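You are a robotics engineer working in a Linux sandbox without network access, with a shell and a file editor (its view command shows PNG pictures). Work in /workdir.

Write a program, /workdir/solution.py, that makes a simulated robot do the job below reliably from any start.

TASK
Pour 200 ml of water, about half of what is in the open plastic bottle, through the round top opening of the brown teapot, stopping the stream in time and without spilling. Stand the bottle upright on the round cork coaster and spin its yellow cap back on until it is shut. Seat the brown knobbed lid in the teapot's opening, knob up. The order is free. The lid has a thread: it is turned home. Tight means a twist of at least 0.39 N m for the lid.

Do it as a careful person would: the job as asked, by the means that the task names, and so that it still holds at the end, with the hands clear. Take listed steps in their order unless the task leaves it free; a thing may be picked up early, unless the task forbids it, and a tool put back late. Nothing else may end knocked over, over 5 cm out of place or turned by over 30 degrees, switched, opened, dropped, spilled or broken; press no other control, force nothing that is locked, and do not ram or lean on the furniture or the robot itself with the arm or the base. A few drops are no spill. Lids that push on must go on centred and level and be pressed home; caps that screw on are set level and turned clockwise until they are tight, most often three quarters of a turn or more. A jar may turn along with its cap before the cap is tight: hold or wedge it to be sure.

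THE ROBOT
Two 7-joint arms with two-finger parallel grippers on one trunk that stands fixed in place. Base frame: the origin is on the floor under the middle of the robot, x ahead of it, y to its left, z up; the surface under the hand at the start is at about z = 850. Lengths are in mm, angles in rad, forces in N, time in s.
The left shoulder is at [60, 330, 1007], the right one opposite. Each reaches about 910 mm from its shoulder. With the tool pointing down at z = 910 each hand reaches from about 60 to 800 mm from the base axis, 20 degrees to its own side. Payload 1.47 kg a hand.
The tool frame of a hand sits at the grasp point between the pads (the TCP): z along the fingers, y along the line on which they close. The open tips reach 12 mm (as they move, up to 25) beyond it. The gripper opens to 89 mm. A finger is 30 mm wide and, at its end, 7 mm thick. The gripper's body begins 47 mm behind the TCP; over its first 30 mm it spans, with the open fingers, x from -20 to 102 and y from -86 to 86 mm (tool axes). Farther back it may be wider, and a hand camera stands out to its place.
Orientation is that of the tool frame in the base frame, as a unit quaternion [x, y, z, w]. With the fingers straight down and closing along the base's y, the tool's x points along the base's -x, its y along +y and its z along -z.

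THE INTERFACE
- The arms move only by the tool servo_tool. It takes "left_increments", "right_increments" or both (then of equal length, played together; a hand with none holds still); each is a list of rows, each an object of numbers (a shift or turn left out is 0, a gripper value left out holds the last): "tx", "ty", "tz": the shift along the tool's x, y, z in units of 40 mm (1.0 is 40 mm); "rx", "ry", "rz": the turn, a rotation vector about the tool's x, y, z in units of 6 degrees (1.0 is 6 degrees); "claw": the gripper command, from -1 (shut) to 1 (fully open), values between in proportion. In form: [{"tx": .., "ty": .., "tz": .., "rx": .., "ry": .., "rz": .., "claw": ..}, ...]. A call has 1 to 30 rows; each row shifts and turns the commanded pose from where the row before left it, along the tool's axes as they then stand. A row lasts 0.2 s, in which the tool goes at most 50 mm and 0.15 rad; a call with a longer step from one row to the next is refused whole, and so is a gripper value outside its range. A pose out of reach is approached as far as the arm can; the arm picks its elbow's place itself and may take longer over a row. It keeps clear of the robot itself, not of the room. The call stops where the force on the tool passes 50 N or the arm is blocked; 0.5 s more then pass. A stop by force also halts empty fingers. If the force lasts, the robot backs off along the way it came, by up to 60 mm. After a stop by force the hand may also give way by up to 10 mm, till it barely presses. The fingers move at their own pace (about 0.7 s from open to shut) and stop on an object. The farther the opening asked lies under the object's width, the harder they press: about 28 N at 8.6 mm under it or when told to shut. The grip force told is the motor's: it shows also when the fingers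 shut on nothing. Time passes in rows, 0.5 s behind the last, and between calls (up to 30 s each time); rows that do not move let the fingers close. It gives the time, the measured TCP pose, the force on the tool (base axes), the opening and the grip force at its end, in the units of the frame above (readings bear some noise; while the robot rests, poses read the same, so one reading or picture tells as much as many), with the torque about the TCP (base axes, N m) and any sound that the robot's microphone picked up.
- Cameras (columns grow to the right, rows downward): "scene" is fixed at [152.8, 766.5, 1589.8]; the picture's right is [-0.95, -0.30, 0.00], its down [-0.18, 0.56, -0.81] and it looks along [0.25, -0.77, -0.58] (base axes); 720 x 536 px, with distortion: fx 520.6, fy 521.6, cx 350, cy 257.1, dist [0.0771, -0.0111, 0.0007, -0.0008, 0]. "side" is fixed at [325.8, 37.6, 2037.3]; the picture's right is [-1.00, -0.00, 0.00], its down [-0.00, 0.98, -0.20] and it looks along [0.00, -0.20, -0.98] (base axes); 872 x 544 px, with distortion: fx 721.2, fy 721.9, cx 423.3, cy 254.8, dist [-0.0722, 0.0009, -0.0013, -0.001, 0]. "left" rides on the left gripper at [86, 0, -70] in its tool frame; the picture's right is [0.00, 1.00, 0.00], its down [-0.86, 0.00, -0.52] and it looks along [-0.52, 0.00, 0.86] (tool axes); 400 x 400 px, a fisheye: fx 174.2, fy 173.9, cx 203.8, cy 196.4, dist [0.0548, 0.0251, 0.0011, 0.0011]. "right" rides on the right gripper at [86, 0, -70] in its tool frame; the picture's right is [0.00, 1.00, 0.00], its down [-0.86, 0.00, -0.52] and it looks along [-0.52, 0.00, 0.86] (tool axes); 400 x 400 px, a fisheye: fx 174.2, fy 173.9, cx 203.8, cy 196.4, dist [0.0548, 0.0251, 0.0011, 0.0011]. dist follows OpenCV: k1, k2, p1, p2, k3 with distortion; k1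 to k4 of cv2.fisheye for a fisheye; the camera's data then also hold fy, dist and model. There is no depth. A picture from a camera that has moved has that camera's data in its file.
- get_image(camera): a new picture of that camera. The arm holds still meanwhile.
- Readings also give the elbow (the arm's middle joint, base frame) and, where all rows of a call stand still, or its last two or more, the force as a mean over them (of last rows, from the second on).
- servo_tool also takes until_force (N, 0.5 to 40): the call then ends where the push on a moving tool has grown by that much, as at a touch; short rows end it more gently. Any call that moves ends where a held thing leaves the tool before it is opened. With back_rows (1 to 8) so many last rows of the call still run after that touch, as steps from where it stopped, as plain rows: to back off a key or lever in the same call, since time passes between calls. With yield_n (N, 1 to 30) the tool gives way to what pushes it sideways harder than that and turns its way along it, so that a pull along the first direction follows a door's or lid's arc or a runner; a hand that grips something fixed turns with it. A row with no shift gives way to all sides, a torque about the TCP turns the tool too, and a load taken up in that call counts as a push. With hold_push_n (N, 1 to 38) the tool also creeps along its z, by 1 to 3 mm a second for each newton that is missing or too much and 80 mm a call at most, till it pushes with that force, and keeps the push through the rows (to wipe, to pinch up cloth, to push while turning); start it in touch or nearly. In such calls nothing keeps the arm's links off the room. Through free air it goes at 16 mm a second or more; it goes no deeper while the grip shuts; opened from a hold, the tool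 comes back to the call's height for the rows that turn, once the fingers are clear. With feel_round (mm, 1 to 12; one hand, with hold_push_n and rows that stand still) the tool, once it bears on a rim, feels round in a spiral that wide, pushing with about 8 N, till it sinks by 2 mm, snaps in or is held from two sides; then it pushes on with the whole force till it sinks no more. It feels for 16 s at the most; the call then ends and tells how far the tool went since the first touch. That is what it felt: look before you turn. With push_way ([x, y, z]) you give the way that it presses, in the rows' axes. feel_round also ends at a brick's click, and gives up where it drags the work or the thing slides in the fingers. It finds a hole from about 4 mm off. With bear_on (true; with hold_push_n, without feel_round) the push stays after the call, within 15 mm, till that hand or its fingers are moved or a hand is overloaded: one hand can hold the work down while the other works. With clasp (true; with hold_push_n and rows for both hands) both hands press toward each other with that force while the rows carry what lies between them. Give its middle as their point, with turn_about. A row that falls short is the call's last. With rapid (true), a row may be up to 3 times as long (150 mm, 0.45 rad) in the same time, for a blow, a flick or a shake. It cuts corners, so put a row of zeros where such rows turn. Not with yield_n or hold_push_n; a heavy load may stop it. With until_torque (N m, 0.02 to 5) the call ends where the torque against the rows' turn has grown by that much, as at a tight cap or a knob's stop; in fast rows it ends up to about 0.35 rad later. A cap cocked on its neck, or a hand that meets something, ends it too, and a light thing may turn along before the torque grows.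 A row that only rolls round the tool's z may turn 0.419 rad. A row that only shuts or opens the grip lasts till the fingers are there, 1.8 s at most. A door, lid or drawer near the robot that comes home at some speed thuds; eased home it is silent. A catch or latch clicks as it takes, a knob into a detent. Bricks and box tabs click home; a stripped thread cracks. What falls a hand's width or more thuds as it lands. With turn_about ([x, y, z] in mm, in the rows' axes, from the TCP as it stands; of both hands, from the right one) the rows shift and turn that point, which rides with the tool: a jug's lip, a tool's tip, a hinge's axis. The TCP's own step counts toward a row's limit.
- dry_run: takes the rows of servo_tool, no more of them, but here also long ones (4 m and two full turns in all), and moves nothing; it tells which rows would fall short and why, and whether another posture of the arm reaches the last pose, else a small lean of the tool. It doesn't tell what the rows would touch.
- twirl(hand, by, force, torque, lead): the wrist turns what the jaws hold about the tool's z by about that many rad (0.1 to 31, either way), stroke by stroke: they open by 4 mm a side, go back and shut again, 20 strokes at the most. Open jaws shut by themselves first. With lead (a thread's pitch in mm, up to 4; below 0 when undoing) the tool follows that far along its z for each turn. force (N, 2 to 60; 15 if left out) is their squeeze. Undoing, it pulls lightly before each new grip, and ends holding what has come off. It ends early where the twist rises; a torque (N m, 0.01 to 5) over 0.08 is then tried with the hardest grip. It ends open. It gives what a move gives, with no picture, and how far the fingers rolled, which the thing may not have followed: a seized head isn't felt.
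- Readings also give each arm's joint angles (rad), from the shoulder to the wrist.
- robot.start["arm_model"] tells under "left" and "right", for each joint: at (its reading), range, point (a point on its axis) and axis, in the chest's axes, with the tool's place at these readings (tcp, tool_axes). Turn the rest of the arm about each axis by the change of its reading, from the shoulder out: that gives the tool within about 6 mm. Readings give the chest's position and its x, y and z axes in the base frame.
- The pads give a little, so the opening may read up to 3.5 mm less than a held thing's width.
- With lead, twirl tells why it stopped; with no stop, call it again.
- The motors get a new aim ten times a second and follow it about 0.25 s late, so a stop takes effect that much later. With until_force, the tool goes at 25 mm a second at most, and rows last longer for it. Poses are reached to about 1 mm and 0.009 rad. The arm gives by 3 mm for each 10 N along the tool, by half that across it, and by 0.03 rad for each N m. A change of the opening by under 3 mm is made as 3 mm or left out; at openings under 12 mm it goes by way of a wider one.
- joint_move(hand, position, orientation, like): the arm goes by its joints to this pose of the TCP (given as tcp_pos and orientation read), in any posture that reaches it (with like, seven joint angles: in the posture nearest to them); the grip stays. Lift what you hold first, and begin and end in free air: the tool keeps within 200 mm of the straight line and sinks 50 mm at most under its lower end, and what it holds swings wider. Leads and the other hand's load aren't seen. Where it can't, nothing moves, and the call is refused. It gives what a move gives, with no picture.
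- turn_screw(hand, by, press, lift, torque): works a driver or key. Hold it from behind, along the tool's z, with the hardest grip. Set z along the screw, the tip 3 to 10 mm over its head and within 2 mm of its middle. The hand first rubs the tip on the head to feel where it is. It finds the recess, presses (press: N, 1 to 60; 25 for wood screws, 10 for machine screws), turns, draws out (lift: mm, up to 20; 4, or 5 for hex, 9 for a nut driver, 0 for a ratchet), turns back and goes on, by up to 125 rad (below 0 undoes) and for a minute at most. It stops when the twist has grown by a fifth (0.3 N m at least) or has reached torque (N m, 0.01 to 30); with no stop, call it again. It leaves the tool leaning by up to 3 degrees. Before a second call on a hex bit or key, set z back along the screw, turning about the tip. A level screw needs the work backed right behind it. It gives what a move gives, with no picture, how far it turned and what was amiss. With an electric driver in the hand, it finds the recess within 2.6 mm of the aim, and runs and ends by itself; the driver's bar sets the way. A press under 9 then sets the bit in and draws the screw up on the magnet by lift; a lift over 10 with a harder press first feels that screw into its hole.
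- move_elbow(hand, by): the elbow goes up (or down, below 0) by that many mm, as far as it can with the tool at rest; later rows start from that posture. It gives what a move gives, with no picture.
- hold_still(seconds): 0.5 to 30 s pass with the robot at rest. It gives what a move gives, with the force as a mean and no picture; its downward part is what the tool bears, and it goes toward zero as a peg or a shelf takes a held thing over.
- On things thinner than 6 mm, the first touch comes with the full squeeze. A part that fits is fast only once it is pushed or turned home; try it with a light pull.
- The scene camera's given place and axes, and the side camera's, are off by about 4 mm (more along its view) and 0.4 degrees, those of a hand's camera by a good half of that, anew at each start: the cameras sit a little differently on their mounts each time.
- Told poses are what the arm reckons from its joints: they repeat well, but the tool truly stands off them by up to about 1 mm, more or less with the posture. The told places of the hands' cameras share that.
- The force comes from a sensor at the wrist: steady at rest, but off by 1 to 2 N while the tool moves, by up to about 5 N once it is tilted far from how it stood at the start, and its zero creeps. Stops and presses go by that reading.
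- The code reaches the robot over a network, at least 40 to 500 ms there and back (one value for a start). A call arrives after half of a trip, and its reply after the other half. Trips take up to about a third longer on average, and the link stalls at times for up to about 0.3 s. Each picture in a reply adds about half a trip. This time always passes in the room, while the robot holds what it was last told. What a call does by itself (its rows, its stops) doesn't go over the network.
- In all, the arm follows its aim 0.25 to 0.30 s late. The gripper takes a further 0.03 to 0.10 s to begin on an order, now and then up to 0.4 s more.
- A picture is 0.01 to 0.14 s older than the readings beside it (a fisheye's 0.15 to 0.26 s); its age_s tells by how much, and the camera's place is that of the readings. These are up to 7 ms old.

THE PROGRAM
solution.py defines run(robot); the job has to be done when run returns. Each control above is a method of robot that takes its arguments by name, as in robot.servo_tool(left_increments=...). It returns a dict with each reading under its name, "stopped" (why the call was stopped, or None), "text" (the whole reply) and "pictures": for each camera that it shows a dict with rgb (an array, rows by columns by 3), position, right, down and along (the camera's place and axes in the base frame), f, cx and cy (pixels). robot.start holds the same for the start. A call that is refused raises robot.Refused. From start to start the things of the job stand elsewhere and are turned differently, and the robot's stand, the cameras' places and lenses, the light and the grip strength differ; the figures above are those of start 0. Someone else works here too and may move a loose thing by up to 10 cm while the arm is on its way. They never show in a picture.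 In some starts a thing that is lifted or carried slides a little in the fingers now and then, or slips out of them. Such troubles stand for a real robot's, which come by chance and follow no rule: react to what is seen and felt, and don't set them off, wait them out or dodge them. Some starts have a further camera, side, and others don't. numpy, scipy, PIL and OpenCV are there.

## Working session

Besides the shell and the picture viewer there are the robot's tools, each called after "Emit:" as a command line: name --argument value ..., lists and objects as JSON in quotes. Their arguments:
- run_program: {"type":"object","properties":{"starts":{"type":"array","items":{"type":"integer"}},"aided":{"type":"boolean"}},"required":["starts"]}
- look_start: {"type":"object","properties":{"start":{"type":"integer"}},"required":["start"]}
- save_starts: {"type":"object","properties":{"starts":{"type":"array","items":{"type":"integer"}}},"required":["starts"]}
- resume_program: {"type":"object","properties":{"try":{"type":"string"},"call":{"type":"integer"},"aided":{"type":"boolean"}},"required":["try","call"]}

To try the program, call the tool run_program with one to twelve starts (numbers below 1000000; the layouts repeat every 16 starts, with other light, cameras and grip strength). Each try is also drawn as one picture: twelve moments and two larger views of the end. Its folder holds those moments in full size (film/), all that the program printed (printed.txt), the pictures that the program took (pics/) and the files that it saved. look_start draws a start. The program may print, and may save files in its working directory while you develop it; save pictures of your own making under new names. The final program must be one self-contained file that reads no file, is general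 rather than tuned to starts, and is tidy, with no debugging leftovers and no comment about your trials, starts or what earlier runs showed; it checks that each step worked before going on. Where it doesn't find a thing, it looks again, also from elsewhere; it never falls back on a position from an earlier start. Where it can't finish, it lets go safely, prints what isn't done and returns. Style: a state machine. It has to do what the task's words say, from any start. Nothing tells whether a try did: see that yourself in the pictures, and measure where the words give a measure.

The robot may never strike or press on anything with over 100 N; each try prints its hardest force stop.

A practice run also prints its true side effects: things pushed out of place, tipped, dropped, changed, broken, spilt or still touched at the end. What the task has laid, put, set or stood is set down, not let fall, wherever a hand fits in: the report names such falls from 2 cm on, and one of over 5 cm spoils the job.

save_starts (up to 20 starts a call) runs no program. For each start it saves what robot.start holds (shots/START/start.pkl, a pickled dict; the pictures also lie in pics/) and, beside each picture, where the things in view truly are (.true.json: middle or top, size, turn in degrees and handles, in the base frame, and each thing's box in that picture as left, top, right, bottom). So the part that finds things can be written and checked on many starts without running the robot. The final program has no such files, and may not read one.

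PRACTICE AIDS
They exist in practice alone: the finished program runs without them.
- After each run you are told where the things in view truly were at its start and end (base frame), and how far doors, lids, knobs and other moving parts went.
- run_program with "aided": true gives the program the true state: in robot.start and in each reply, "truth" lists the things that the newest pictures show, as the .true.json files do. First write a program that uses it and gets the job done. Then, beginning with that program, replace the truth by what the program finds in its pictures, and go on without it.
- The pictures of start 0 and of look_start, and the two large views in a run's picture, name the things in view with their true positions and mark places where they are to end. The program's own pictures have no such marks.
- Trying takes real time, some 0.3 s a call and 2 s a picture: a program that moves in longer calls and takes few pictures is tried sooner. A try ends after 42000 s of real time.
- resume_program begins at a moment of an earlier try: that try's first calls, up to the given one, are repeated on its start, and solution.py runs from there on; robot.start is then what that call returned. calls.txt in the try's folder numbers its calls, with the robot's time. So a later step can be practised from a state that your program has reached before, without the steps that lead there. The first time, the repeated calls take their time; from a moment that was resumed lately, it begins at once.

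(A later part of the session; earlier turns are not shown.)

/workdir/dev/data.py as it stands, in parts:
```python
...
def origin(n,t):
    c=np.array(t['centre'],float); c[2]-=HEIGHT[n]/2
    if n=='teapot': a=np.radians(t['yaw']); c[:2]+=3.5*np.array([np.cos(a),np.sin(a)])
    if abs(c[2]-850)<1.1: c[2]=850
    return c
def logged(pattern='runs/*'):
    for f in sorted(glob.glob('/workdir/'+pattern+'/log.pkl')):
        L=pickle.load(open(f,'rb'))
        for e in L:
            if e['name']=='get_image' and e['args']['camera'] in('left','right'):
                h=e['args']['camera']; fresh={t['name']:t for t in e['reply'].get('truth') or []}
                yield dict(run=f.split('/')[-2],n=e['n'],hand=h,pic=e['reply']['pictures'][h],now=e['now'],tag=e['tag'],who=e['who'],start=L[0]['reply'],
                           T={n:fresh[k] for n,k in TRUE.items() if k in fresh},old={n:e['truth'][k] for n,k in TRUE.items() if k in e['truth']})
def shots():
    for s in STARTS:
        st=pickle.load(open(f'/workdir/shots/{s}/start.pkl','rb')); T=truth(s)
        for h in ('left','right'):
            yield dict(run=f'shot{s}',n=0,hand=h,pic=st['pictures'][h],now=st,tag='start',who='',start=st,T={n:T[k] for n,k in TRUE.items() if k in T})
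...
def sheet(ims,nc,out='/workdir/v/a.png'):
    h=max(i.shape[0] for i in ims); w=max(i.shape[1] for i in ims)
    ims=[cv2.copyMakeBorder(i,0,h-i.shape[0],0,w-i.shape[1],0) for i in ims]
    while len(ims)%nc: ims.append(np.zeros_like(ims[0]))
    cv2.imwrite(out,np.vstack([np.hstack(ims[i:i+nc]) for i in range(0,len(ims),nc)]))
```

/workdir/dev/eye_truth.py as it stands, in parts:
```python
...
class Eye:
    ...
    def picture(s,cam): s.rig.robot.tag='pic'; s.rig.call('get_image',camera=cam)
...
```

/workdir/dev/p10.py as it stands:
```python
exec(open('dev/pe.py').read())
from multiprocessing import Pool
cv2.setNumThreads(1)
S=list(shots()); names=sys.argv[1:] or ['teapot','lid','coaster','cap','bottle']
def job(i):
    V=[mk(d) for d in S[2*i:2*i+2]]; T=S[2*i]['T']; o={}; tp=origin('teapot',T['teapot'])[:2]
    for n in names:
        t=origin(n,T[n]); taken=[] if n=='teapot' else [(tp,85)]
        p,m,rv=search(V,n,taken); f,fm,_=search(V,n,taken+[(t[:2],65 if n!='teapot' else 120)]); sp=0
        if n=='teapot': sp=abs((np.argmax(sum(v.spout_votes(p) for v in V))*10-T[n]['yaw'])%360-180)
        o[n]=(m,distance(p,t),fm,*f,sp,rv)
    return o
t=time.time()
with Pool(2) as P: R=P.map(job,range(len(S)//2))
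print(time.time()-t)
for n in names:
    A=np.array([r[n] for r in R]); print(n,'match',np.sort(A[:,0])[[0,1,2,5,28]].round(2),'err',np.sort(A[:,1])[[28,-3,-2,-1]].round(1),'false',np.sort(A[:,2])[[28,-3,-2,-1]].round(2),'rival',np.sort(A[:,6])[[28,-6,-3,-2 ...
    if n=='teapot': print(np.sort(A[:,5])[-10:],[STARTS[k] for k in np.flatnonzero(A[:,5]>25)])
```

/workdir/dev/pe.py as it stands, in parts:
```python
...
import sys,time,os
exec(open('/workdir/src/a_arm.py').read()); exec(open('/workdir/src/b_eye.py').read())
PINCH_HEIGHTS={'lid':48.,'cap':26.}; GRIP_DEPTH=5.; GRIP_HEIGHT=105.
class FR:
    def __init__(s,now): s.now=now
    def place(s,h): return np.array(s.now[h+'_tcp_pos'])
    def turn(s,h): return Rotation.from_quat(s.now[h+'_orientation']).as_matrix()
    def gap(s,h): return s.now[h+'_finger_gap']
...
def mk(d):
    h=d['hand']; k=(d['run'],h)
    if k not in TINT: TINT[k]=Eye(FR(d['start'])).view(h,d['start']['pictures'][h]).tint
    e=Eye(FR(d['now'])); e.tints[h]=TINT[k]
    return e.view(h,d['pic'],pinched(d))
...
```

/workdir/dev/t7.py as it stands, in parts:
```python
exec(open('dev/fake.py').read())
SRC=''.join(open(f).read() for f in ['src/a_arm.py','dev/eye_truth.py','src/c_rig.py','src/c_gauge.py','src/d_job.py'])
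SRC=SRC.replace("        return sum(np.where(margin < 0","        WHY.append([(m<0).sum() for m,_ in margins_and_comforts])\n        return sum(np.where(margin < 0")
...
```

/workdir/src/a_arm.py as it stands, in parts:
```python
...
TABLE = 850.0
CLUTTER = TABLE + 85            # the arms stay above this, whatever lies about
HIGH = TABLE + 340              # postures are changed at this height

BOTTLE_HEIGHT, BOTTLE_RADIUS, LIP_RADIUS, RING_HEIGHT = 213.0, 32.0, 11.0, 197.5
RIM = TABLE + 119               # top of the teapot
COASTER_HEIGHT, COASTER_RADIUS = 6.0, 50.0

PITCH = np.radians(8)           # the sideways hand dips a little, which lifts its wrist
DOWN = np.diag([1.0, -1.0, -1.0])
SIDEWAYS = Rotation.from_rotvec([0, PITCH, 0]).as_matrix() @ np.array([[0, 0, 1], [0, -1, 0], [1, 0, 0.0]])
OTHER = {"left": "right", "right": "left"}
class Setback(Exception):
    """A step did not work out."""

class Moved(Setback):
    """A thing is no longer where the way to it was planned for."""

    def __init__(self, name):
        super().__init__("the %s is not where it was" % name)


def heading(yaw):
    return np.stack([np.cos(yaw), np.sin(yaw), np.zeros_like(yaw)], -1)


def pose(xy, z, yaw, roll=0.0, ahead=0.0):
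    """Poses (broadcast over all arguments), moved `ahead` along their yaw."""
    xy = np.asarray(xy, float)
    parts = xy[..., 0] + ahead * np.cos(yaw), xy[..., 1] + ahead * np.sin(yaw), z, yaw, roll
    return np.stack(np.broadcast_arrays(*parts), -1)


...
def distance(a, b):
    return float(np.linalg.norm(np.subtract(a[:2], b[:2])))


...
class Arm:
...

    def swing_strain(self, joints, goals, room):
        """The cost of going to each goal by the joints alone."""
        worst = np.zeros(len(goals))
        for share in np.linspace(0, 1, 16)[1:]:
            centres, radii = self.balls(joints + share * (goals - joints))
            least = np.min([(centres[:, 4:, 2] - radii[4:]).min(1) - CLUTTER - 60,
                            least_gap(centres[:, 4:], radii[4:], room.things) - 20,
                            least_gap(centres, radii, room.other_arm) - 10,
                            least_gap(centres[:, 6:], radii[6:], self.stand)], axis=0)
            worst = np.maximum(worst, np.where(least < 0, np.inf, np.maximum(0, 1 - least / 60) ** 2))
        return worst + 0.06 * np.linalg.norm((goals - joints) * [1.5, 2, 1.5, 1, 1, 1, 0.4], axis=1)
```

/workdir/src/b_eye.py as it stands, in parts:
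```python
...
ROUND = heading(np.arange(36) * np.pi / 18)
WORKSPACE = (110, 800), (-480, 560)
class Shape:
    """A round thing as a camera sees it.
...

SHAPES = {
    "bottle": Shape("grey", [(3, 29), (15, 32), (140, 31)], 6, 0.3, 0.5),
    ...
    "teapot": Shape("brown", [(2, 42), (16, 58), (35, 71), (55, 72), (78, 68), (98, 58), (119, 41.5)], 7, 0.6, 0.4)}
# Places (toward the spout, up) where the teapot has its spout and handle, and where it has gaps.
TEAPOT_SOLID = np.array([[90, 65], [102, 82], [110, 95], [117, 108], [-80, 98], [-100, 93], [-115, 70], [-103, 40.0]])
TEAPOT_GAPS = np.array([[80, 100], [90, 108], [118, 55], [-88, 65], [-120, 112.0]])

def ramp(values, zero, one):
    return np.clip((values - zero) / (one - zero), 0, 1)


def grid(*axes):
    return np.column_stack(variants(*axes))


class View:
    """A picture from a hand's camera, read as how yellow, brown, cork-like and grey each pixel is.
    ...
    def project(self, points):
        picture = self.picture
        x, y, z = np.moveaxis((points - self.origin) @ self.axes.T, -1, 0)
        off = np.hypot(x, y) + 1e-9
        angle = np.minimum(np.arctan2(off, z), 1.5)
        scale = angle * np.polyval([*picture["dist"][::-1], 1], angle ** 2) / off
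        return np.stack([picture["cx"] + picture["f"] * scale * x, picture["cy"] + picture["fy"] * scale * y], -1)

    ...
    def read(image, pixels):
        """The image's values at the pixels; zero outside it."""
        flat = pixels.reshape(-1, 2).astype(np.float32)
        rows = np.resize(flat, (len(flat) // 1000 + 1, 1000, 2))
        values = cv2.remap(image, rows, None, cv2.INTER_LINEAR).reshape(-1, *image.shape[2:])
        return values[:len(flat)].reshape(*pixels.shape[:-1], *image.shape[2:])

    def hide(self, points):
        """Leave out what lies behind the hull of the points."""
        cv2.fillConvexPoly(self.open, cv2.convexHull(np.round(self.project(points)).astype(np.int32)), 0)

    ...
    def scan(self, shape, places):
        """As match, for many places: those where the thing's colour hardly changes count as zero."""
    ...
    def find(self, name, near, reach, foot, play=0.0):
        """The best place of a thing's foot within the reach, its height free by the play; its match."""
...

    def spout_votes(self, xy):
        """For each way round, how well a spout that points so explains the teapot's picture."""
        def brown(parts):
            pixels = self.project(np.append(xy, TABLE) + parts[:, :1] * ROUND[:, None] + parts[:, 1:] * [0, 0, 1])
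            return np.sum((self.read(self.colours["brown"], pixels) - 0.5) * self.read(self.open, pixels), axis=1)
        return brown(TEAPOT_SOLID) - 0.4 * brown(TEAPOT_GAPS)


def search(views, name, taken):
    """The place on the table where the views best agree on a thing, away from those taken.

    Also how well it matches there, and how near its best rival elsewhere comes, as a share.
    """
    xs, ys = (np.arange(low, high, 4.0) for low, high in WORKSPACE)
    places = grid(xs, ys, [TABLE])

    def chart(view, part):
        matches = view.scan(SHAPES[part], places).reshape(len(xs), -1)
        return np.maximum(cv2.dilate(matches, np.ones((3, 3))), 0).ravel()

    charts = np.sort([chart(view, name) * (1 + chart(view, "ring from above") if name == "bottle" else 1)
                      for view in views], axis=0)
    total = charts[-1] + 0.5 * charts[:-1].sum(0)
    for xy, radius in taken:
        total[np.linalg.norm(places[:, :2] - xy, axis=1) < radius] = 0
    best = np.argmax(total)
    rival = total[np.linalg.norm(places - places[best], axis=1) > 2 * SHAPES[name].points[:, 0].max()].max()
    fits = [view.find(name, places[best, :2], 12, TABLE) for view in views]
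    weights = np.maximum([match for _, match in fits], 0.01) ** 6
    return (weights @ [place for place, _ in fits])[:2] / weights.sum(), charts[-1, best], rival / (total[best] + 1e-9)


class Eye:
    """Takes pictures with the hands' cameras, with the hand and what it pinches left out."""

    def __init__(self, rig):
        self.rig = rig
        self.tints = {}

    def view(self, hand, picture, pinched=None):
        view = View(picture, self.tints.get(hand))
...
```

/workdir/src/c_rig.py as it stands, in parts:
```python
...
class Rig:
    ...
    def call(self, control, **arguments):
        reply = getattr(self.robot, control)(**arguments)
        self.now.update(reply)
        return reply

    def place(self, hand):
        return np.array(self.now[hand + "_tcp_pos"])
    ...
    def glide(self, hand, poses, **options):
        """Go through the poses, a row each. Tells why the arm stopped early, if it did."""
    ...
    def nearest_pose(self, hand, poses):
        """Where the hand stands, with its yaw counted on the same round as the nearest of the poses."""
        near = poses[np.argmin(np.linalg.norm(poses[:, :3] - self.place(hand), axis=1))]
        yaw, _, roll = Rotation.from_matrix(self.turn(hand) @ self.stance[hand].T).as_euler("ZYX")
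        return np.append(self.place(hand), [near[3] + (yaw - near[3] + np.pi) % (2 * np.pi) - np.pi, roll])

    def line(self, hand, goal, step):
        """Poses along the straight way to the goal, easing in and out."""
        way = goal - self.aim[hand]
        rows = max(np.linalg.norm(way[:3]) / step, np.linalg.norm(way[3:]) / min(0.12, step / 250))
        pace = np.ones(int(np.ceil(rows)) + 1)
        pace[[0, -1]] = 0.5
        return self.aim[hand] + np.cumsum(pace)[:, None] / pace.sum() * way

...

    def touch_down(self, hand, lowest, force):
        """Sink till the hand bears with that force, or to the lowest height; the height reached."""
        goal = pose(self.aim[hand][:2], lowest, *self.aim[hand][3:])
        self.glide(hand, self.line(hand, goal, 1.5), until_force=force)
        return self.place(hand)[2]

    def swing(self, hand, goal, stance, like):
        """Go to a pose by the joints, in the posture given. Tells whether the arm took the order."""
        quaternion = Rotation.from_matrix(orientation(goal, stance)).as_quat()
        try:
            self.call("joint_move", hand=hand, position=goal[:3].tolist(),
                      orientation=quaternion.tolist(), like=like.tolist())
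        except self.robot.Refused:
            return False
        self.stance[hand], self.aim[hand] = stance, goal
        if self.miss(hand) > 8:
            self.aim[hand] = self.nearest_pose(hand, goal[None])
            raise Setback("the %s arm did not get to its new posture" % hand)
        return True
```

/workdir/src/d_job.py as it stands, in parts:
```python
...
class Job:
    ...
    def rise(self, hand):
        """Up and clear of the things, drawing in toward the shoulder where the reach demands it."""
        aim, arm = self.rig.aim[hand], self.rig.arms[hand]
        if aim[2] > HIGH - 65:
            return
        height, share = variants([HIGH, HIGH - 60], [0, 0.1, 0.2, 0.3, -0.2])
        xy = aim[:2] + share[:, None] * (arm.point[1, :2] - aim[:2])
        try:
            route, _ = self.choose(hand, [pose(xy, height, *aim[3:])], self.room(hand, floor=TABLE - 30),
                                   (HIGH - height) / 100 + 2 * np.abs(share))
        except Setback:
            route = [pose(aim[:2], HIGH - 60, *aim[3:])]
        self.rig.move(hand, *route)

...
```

```bash
cd /workdir && cat runs/015_start5/printed.txt runs/015_start8/printed.txt | cut -c1-330; cat runs/013_start*/printed.txt | cut -c1-250 | head -70
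```

```text
lid [2 0] touch 0.6 [-0.3, 0.4, 1.0] feel [ 2.3 -0.1  0.6] t2 [-0.4, 0.4, 0.8]  {}
lid [ 0 -3] touch 0.4 [0.0, 0.3, 1.1] feel [ 0.1 -2.6  0.4] t1 [-0.1, 0.2, 1.1]  {}
lid [-3  3] touch 5.1 [0.9, -0.7, 0.5] feel [1.8 2.  0.6] t18 [-3.7, -1.1, 7.3]  {'the right tool went since the first touch': [4.5, 0.0, 0.0]}
  STOP 85 MAIN/trial stopped in row 3 (right hand): it sank and bears again, or is held from two sides; the commanded pose is now the measured one
lid [6 0] touch 7.7 [-0.4, 0.4, 0.6] feel [3.  2.4 0.4] t8 [-1.2, -1.0, 1.1] stopped in row 3 (right hand): it sank and bears again, or is held from two sides; the com {'the right tool went since the first touch': [-3.2, 2.9, -7.0], 'stopped in row 3 (right hand)': 'it sank and bears again, or is held from two sides; the command
lid [1 1] touch 0.3 [0.3, 0.2, 0.9] feel [2.2 0.6 0.3] t2 [0.0, 0.2, 0.8]  {}
dome 1004.6
lid twirl None 12.008 5 [624.1, -331.1, 1010.2] [-0.07, 0.01, 0.01]
dome 1005.3
  STOP 147 MAIN/trial stopped in row 3 (left hand): it sank and bears again, or is held from two sides; the commanded pose is now the measured one
cap [0 0] touch 7.1 [0.6, 0.7, -0.3] feel [-0.1  1.6  0.7] t7 [0.6, -0.3, 0.0] stopped in row 3 (left hand): it sank and bears again, or is held from two sides; the comm {'the left tool went since the first touch': [-0.7, 2.0, -6.3], 'stopped in row 3 (left hand)': 'it sank and bears again, or is held from two sides; the command
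  STOP 153 MAIN/trial stopped in row 3 (left hand): it sank and bears again, or is held from two sides; the commanded pose is now the measured one
cap [1.5 0. ] touch 7.2 [0.8, 0.5, -0.4] feel [0.5 1.1 0.8] t7 [0.3, 0.0, 0.5] stopped in row 3 (left hand): it sank and bears again, or is held from two sides; the comm {'the left tool went since the first touch': [-1.0, 1.0, -6.4], 'stopped in row 3 (left hand)': 'it sank and bears again, or is held from two sides; the command
  STOP 160 MAIN/trial stopped in row 3 (left hand): it sank and bears again, or is held from two sides; the commanded pose is now the measured one
cap [ 0 -2] touch 7.3 [0.5, 0.2, -0.2] feel [-0.6  1.   0.8] t6 [0.9, 0.0, -0.2] stopped in row 3 (left hand): it sank and bears again, or is held from two sides; the comm {'the left tool went since the first touch': [-1.0, 3.0, -6.3], 'stopped in row 3 (left hand)': 'it sank and bears again, or is held from two sides; the comma
  STOP 166 MAIN/trial stopped in row 3 (left hand): it sank and bears again, or is held from two sides; the commanded pose is now the measured one
cap [-2  2] touch 7.4 [0.7, 0.6, 0.1] feel [1.9 1.6 0.8] t8 [0.4, 0.0, 0.1] stopped in row 3 (left hand): it sank and bears again, or is held from two sides; the comm {'the left tool went since the first touch': [3.2, 0.0, -6.3], 'stopped in row 3 (left hand)': 'it sank and bears again, or is held from two sides; the commanded p
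  STOP 174 MAIN/trial stopped in row 3 (left hand): it sank and bears again, or is held from two sides; the commanded pose is now the measured one
cap [3 1] touch 7.3 [0.2, 0.7, -0.4] feel [0.4 1.9 1. ] t7 [0.8, -0.1, 0.1] stopped in row 3 (left hand): it sank and bears again, or is held from two sides; the comm {'the left tool went since the first touch': [-2.7, 1.0, -6.2], 'stopped in row 3 (left hand)': 'it sank and bears again, or is held from two sides; the commanded 
twirl 20 the twist at the wrist rose to the torque asked for 4.451 3 [283.7, 196.2, 1085.8] 47.7
  STOP 178 MAIN it has come off its thread and is still held
twirl -10 it has come off its thread and is still held -7.505 3 [285.7, 194.5, 1095.5] 31.3
touch 1.599999999999909
twirl 20 the twist at the wrist rose to the torque asked for 4.608 4 [286.8, 193.9, 1087.3] 47.1
lid [2 0] touch 0.1 [-0.2, 0.0, 0.2] feel [ 2.2 -0.4  0.1] t1 [-0.4, 0.1, 0.3]  {}
lid [ 0 -3] touch 0.1 [-0.4, -0.2, 0.6] feel [ 0.5 -2.2  0.1] t1 [-0.4, -0.2, 0.2]  {}
lid [-3  3] touch 7.1 [0.1, -0.7, 0.1] feel [-0.7 -5.1 -0. ] t17 [1.5, 1.4, 6.3]  {'the right tool went since the first touch': [2.2, -7.6, -6.4]}
  STOP 86 MAIN/trial stopped in row 3 (right hand): it sank and bears again, or is held from two sides; the commanded pose is now the measured one
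lid [6 0] touch 6.8 [0.1, 0.0, 0.2] feel [ 3.4 -3.   0.2] t5 [0.1, -0.2, 0.0] stopped in row 3 (right hand): it sank and bears again, or is held from two sides; the com {'the right tool went since the first touch': [-3.3, -2.8, -6.7], 'stopped in row 3 (right hand)': 'it sank and bears again, or is held from two sides; the comma
lid [1 1] touch -0.0 [0.1, 0.2, 0.3] feel [ 0.3  0.8 -0. ] t1 [0.0, 0.2, 0.0]  {}
dome 1005.2
lid twirl None 12.008 5 [645.4, -316.3, 1010.0] [-0.02, 0.02, -0.01]
dome 1006.1
  STOP 155 MAIN/trial stopped in row 3 (left hand): it sank and bears again, or is held from two sides; the commanded pose is now the measured one
cap [0 0] touch 6.1 [0.3, 0.0, 0.6] feel [-1.6 -2.4 -0.3] t8 [1.3, 0.6, 0.7] stopped in row 3 (left hand): it sank and bears again, or is held from two sides; the comm {'the left tool went since the first touch': [-2.3, -2.5, -6.3], 'stopped in row 3 (left hand)': 'it sank and bears again, or is held from two sides; the commande
  STOP 161 MAIN/trial stopped in row 3 (left hand): it sank and bears again, or is held from two sides; the commanded pose is now the measured one
cap [1.5 0. ] touch 6.2 [0.5, 0.1, 0.8] feel [-2.4 -3.5 -0.2] t8 [1.0, 0.6, 0.4] stopped in row 3 (left hand): it sank and bears again, or is held from two sides; the comm {'the left tool went since the first touch': [-4.2, -3.1, -6.4], 'stopped in row 3 (left hand)': 'it sank and bears again, or is held from two sides; the comm
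  STOP 168 MAIN/trial stopped in row 3 (left hand): it sank and bears again, or is held from two sides; the commanded pose is now the measured one
cap [ 0 -2] touch 6.2 [0.4, 0.2, 0.7] feel [-0.6 -0.6 -0.4] t6 [0.1, -0.3, 0.6] stopped in row 3 (left hand): it sank and bears again, or is held from two sides; the comm {'the left tool went since the first touch': [-0.7, 2.2, -6.4], 'stopped in row 3 (left hand)': 'it sank and bears again, or is held from two sides; the comman
  STOP 177 MAIN/trial stopped in row 3 (left hand): it sank and bears again, or is held from two sides; the commanded pose is now the measured one
cap [-2  2] touch 6.0 [0.2, 0.4, 0.6] feel [-2.6 -3.1 -0.4] t9 [0.9, 0.5, 0.4] stopped in row 3 (left hand): it sank and bears again, or is held from two sides; the comm {'the left tool went since the first touch': [-0.9, -3.8, -6.3], 'stopped in row 3 (left hand)': 'it sank and bears again, or is held from two sides; the comman
cap [3 1] touch 6.4 [0.2, 0.3, 0.8] feel [ 8.4 -1.7  6.3] t17 [1.3, 3.0, 8.0]  {'the left tool went since the first touch': [5.0, -2.7, 0.0]}
  STOP 188 MAIN the grip shut on nothing
twirl 20 the grip shut on nothing 1.92 2 [392.2, 102.3, 1093.2] 0.0
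  STOP 190 MAIN the grip shut on nothing
twirl -10 the grip shut on nothing -0.017 1 [392.6, 102.9, 1094.1] 0.0
touch 4.193060010529507
  STOP 195 MAIN the grip shut on nothing
twirl 20 the grip shut on nothing 3.142 2 [392.8, 102.4, 1094.2] 0.0
  HEARD 201 MAIN/let_go/move thud
lid:  touch 895.8 z898.6 g19.6[ 0.3 -0.1 28.6] | 13 [ 0.2  0.2 31.1] g19.2 | 17 [ 0.1 -0.4 34.9] g19.2
cap:  touch 873.9 z875.5 g31.3[ 0.3  0.1 18.5]
lid:  touch 895.4 z898.4 g19.8[ 0.4 -0.2 28.4] | 21 [ 1.1  0.1 35.4] g19.4 | 23 [ 1.3  0.  39.1] g19.4
cap:  touch 874.0 z876.1 g31.5[-0.5  0.2 19.1] | 10 [-0.5 -0.6 17.1] g31.2
lid:  touch 895.6 z898.1 g19.5[ 0.  -0.2 28.1] | 24 [-0.1  0.1 35.2] g19.1
cap:  touch 875.4 z876.8 g31.2[ 1.   0.  19.8] | 4 [ 0.9  0.2 17.4] g30.8 | 12 [ 1.3 -0.5 14.5] g30.8
```

```bash
cd /workdir && cp src/d_job.py dev/d_job_v2.py && python3 - <<'E'
s=open('src/a_arm.py').read()
s=s.replace('''HIGH = TABLE + 340              # postures are changed at this height

BOTTLE_HEIGHT, BOTTLE_RADIUS, LIP_RADIUS, RING_HEIGHT = 213.0, 32.0, 11.0, 197.5
RIM = TABLE + 119               # top of the teapot
COASTER_HEIGHT, COASTER_RADIUS = 6.0, 50.0
''','''HIGH = TABLE + 340              # postures are changed at this height
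PERCH = TABLE + 440             # a hand waits and looks round from this height

BOTTLE_HEIGHT, LIP_RADIUS = 213.0, 11.0
RIM = TABLE + 119               # top of the teapot
COASTER_HEIGHT, COASTER_RADIUS = 6.0, 50.0
GRIP_HEIGHT, GRIP_DEPTH = 105.0, 5.0            # the bottle's foot under, and its axis beyond, the grasp point
PINCH_HEIGHTS = {"lid": 48.0, "cap": 26.0}      # the grasp point over the thing's underside
''')
s=s.replace('''class Moved(Setback):
    """A thing is no longer where the way to it was planned for."""

    def __init__(self, name):
        super().__init__("the %s is not where it was" % name)


''','')
open('src/a_arm.py','w').write(s)

s=open('src/b_eye.py').read()
old=s[s.index('SHAPES = {'):s.index('# Places (toward')]
new='''RING = [(199.3, 16.3), (203.7, 16.3)]           # the yellow ring that stays on the bottle's neck
TEAPOT = [(2, 42), (16, 58), (35, 71), (55, 72), (78, 68), (98, 58), (119, 41.5)]
SHAPES = {
    "bottle": Shape("grey", [(3, 29), (15, 32), (140, 31)], 6, 0.3, 0.45),
    "ring from above": Shape("yellow", RING, 2.5, 0.2, 0.22),
    "ring from aslant": Shape("yellow", RING, 2.5, 0.2, 0.33),
    "ring from the side": Shape("yellow", np.subtract(RING, [0, 1]), 2.5, 0.25, 0.5),
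    "cap on the bottle": Shape("yellow", [RING[0], (216.5, 16)], 4, 0.25, 0.4),
    "cap": Shape("yellow", [(0, 16), (13, 16)], 5, 0.2, 0.35),
    "coaster": Shape("cork", [(3, 50), (6, 50)], 7, 0.6, 0.55),
    "coaster under the bottle": Shape("cork", [(3, 50), (6, 50)], 7, 0.6, 0.3),
    "lid": Shape("brown", [(0, 34), (11.5, 43), (38, 8)], 6, 0.6, 0.58),
    "teapot": Shape("brown", TEAPOT, 7, 0.6, 0.38),
    "side of the teapot": Shape("brown", TEAPOT, 7, 0.6, 0.17)}
'''
s=s.replace(old,new)
old=s[s.index('    def spout_votes'):]
new='''    def spout_votes(self, xy):
        """For each way round, how well a spout that points so explains the teapot's picture."""
        foot, match = self.find("teapot", xy, 14, TABLE)

        def brown(parts):
            pixels = self.project(foot + parts[:, :1] * ROUND[:, None] + parts[:, 1:] * [0, 0, 1])
            return np.sum((self.read(self.colours["brown"], pixels) - 0.5) * self.read(self.open, pixels), axis=1)
        return (brown(TEAPOT_SOLID) - 0.4 * brown(TEAPOT_GAPS)) * max(match, 0) * (500 / np.linalg.norm(foot - self.origin)) ** 2


def search(views, name, teapot, last):
    """The place on the table where the views best agree on a thing, likelier near its last place.

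    Also how well it matches there, and how near its best rival elsewhere comes, as a share.
    """
    xs, ys = (np.arange(low, high, 4.0) for low, high in WORKSPACE)
    places = grid(xs, ys, [TABLE])

    def within(radius, xy):
        return xy is not None and np.linalg.norm(places[:, :2] - xy, axis=1) < radius

    def chart(view, part):
        matches = view.scan(SHAPES[part], places).reshape(len(xs), -1)
        return np.maximum(cv2.dilate(matches, np.ones((3, 3))), 0).ravel()

    charts = np.sort([chart(view, name) * (1 + chart(view, "ring from above") if name == "bottle" else 1)
                      for view in views], axis=0)
    total = (charts[-1] + 0.5 * charts[:-1].sum(0)) * (1 + 0.25 * within(125, last)) * (1 - within(85, teapot)) + 1e-9
    best = np.argmax(total)
    rival = total[~within(2 * SHAPES[name].points[:, 0].max(), places[best, :2])].max()
    fits = [view.find(name, places[best, :2], 12, TABLE) for view in views]
    weights = np.maximum([match for _, match in fits], 0.01) ** 6
    return (weights @ [place for place, _ in fits])[:2] / weights.sum(), charts[-1, best], rival / total[best]


def find_spout(views, xy):
    """The way that the teapot's spout points, and how near the best other way comes, as a share."""
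    votes = sum(view.spout_votes(xy) for view in views)
    votes = votes - np.median(votes) + 1e-9
    best = np.argmax(votes)
    return best * np.pi / 18, votes[ROUND @ ROUND[best] < 0.8].max() / votes[best]


class Eye:
    """Takes pictures with the hands' cameras, with the hand and what it pinches left out."""

    def __init__(self, rig):
        self.rig = rig
        self.tints = {}

    def view(self, hand, picture, held):
        view = View(picture, self.tints.get(hand))
        self.tints[hand] = view.tint
        half = self.rig.gap(hand) / 2
        solids = [grid([-60, 0, 22], np.linspace(-75, 75, 7), [-65, -45])]
        for side in (-1, 1):
            solids.append(grid([-16, 16], side * (half + np.array([0, 10])), [-45, 26 - half / 4]))
            solids.append(grid([-18, 18], side * (half + np.array([8, 42])), [-45, -18]))
        if held in PINCH_HEIGHTS:
            solids.append(SHAPES[held].points * [1.12, 1.12, -1.4] + [0, 0, PINCH_HEIGHTS[held] + 6])
        for solid in solids:
            view.hide(self.rig.place(hand) + solid @ self.rig.turn(hand).T)
        return view

    def look(self, hand, held):
        return self.view(hand, self.rig.call("get_image", camera=hand)["pictures"][hand], held)

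    def height_of_grip(self, view, neck):
        """How far over the held bottle's foot the right hand has it, by its neck; None if that is hidden."""
        level, upright = SIDEWAYS @ self.rig.turn("right").T, copy.copy(view)
        upright.origin, upright.axes = level @ (view.origin - self.rig.place("right")), view.axes @ level.T
        foot, match = upright.find(neck, [GRIP_DEPTH, 0], 5, -GRIP_HEIGHT - 15, 25)
        return -foot[2] if match > SHAPES[neck].enough else None


'''
s=s.replace(old,new)
open('src/b_eye.py','w').write(s)

s=open('src/c_rig.py').read()
s=s.replace('''        reply = getattr(self.robot, control)(**arguments)
''','''        try:
            reply = getattr(self.robot, control)(**arguments)
        except self.robot.Refused as refusal:
            raise Setback("%s was refused: %s" % (control, refusal)) from refusal
''')
s=s.replace("        except self.robot.Refused:\n            return False","        except Setback:\n            return False")
old=s[s.index('    def touch_down'):s.index('    def swing')]
new='''    def touch_down(self, hand, lowest, force, step=1.5):
        """Sink till the hand bears with that force, or to the lowest height; the height reached."""
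        goal = pose(self.aim[hand][:2], lowest, *self.aim[hand][3:])
        self.glide(hand, self.line(hand, goal, step), until_force=force)
        return self.place(hand)[2]

    def work(self, hand, control, **arguments):
        """Call a control that leads the hand by itself; its reply."""
        reply = self.call(control, **arguments)
        self.aim[hand] = self.nearest_pose(hand, self.aim[hand][None])
        self.aim[hand][4] = 0
        return reply

'''
s=s.replace(old,new)
open('src/c_rig.py','w').write(s)

s=open('dev/pe.py').read()
s=s.replace("PINCH_HEIGHTS={'lid':48.,'cap':26.}; GRIP_DEPTH=5.; GRIP_HEIGHT=105.\n","").replace("d['start']['pictures'][h]).tint","d['start']['pictures'][h],None).tint")
open('dev/pe.py','w').write(s)
open('dev/p10.py','w').write('''exec(open('dev/pe.py').read())
from multiprocessing import Pool
cv2.setNumThreads(1)
S=list(shots()); names=sys.argv[1:] or ['teapot','bottle','lid','coaster','cap']
def job(i):
    V=[mk(d) for d in S[2*i:2*i+2]]; T=S[2*i]['T']; o={}; tp=origin('teapot',T['teapot'])[:2]
    for n in names:
        t=origin(n,T[n])
        if n=='cap':
            for v in V: v.hide(origin('bottle',T['bottle'])+(SHAPES['cap on the bottle'].points-[0,0,208])*[1.6,1.6,2]+[0,0,203])
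        p,m,rv=search(V,n,None if n=='teapot' else tp,None); sp=sr=0
        if n=='teapot': a,sr=find_spout(V,p); sp=abs((np.degrees(a)-T[n]['yaw'])%360-180)
        o[n]=(m,distance(p,t),rv,sp,sr)
    return o
t=time.time()
with Pool(2) as P: R=P.map(job,range(len(S)//2))
print(time.time()-t)
for n in names:
    A=np.array([r[n] for r in R]); print(n,'match',np.sort(A[:,0])[[0,1,2,5,28]].round(2),'err',np.sort(A[:,1])[[28,-3,-2,-1]].round(1),'rival',np.sort(A[:,2])[[28,-12,-6,-3,-2,-1]].round(2),'wrong',[(STARTS[k],A[k,0].round(2),A[k,2].round(2)) for k in np.flatnonzero(A[:,1]>15)])
    if n=='teapot': print(np.sort(A[:,3])[-10:].round(),np.sort(A[:,4])[[28,-18,-12,-6,-3,-1]].round(2),[(STARTS[k],A[k,4].round(2)) for k in np.flatnonzero(A[:,3]>25)])
''')
E
python3 dev/p10.py teapot cap
```

```text
36.66124439239502
teapot match [0.48 0.51 0.53 0.55 0.64] err [ 5.2  9.6 10.3 11.2] rival [0.25 0.3  0.36 0.37 0.47 0.5 ] wrong []
[  4.   4.   5.   5.   5.   7.  30. 176. 180. 180.] [0.56 0.65 0.76 0.86 0.96 0.97] [(102, np.float64(0.86)), (104, np.float64(0.85)), (117, np.float64(0.63)), (120, np.float64(0.97))]
cap match [0.33 0.38 0.48 0.53 0.75] err [  4.7   8.6  12.  481. ] rival [0.51 0.62 0.75 0.84 0.95 0.97] wrong [(112, np.float64(0.33), np.float64(0.95))]
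```

```bash
cd /workdir && cat > dev/p15.py <<'E'
exec(open('dev/pe.py').read())
D=[d for d in logged('runs/0[01][9245]*') if d['tag']=='loc_teapot' and 'hold_over' in d['who']]
for a,b in zip(D[::2],D[1::2]):
    t=a['old']['teapot']; xy=origin('teapot',t)[:2]; V=[mk(a),mk(b)]
    f=lambda V:(lambda y,r:(int(abs((np.degrees(y)-t['yaw'])%360-180)),round(float(r),2)))(*find_spout(V,xy))
    print(a['run'],f(V),f(V[:1]),f(V[1:]))
E
python3 dev/p15.py
```

```text
009_start3 (4, 0.64) (4, 0.65) (4, 0.65)
012_start0 (5, 0.87) (5, 0.8) (5, 0.95)
012_start1 (4, 0.72) (4, 0.87) (4, 0.6)
012_start2 (3, 0.8) (3, 0.63) (177, 0.95)
012_start4 (4, 0.73) (4, 0.63) (4, 0.85)
012_start5 (0, 0.84) (0, 0.65) (180, 0.95)
012_start6 (4, 0.7) (4, 0.8) (4, 0.62)
012_start7 (2, 0.48) (2, 0.55) (2, 0.44)
012_start8 (0, 0.81) (180, 0.95) (0, 0.63)
014_start5 (0, 0.83) (0, 0.65) (180, 0.95)
014_start8 (0, 0.82) (180, 0.96) (0, 0.63)
015_start5 (0, 0.82) (0, 0.6) (180, 0.95)
015_start8 (0, 0.82) (180, 0.97) (0, 0.65)
```

```bash
cd /workdir && cat > dev/p16.py <<'E'
exec(open('dev/pe.py').read())
# mean 'brown' over many views in the plane of spout and handle, for the true and for the flipped direction
D=[d for d in logged('runs/0[01][9245]*') if d['tag']=='loc_teapot' and 'hold_over' in d['who']]
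S=[d for d in shots() if d['hand']=='right']
u,w=np.meshgrid(np.arange(-170,171,1.),np.arange(160,-1,-1.)); ims=[]
for G in (D,S):
    acc=0;n=0
    for d in G:
        t=(d.get('old') or d['T'])['teapot']; v=mk(d); foot,m=v.find('teapot',origin('teapot',t)[:2],14,TABLE)
        px=v.project(foot+u[...,None]*heading(np.radians(t['yaw']+180.))+w[...,None]*[0,0,1]); o=v.read(v.open,px)
        acc=acc+v.read(v.colours['brown'],px)*o; n=n+o
    M=acc/(n+1e-6); 
    for A in (M,0.5+(M-M[:,::-1])/2):
        im=cv2.applyColorMap(cv2.resize((A*255).astype(np.uint8),None,fx=2,fy=2),cv2.COLORMAP_JET)
        for P,c in ((TEAPOT_SOLID,(255,255,255)),(TEAPOT_GAPS,(0,0,0))):
            for p in P: cv2.circle(im,(int(2*(p[0]+170)),int(2*(160-p[1]))),3,c,-1)
        for x in range(-160,161,20): cv2.putText(im,str(x),(2*(x+170)-10,315),0,.35,(255,255,255))
        for y in range(20,161,20): cv2.putText(im,str(y),(2,2*(160-y)+4),0,.35,(255,255,255))
        ims.append(im)
sheet(ims,2)
E
python3 dev/p16.py
```

```text
(no output)
```

View /workdir/v/a.png

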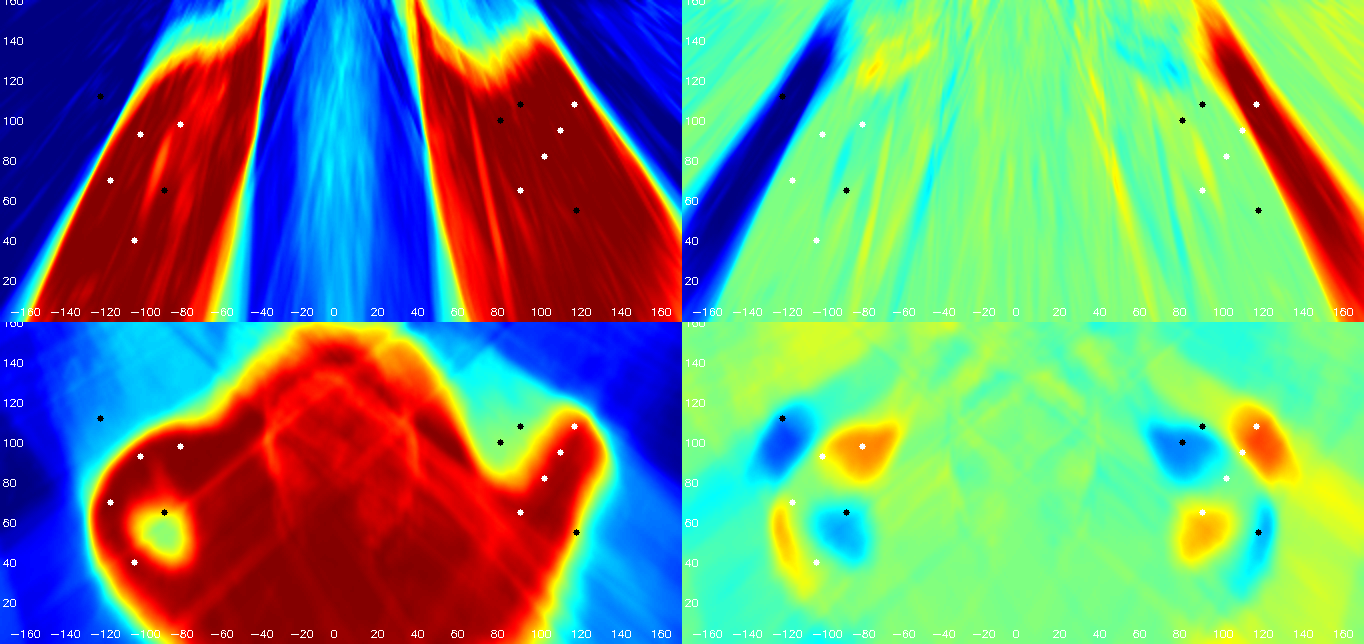

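```bash
cd /workdir && python3 - <<'E'
s=open('src/b_eye.py').read()
old=s[s.index('TEAPOT_SOLID ='):s.index('def ramp')]
new='''TEAPOT_SOLID = np.array([[92, 57], [106, 76], [118, 94], [120, 102], [118, 108], [-80, 98], [-101, 90], [-120, 57.0]])
TEAPOT_GAPS = np.array([[80, 100], [123, 50], [-88, 55], [-121, 100], [-119, 108.0]])


'''
s=s.replace(old,new).replace("0.4 * brown(TEAPOT_GAPS)","0.6 * brown(TEAPOT_GAPS)")
open('src/b_eye.py','w').write(s)
E
python3 dev/p15.py; python3 dev/p10.py teapot
```

```text
009_start3 (4, 0.09) (4, 0.34) (4, 0.46)
012_start0 (5, 0.39) (5, 0.51) (5, 0.48)
012_start1 (4, 0.27) (4, 0.48) (4, 0.32)
012_start2 (3, 0.44) (3, 0.42) (3, 0.7)
012_start4 (4, 0.17) (4, 0.21) (4, 0.42)
012_start5 (0, 0.44) (0, 0.37) (0, 0.68)
012_start6 (4, 0.28) (4, 0.49) (4, 0.31)
012_start7 (2, 0.13) (2, 0.34) (2, 0.26)
012_start8 (0, 0.42) (0, 0.64) (0, 0.38)
014_start5 (0, 0.45) (0, 0.38) (0, 0.68)
014_start8 (0, 0.46) (0, 0.66) (0, 0.38)
015_start5 (0, 0.44) (0, 0.35) (0, 0.68)
015_start8 (0, 0.48) (0, 0.69) (0, 0.38)
25.91701626777649
teapot match [0.48 0.51 0.53 0.55 0.64] err [ 5.2  9.6 10.3 11.2] rival [0.25 0.3  0.36 0.37 0.47 0.5 ] wrong []
[ 70. 170. 170. 174. 174. 174. 174. 176. 176. 180.] [0.38 0.6  0.66 0.75 0.87 0.89] [(6, np.float64(0.56)), (102, np.float64(0.61)), (104, np.float64(0.6)), (113, np.float64(0.68)), (117, np.float64(0.76)), (118, np.float64(0.71)), (120, np.float64(0.66)), (129, np.float64(0.89)), (134, np.float64(0.64)), (136, np.float64(0.75))]
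```

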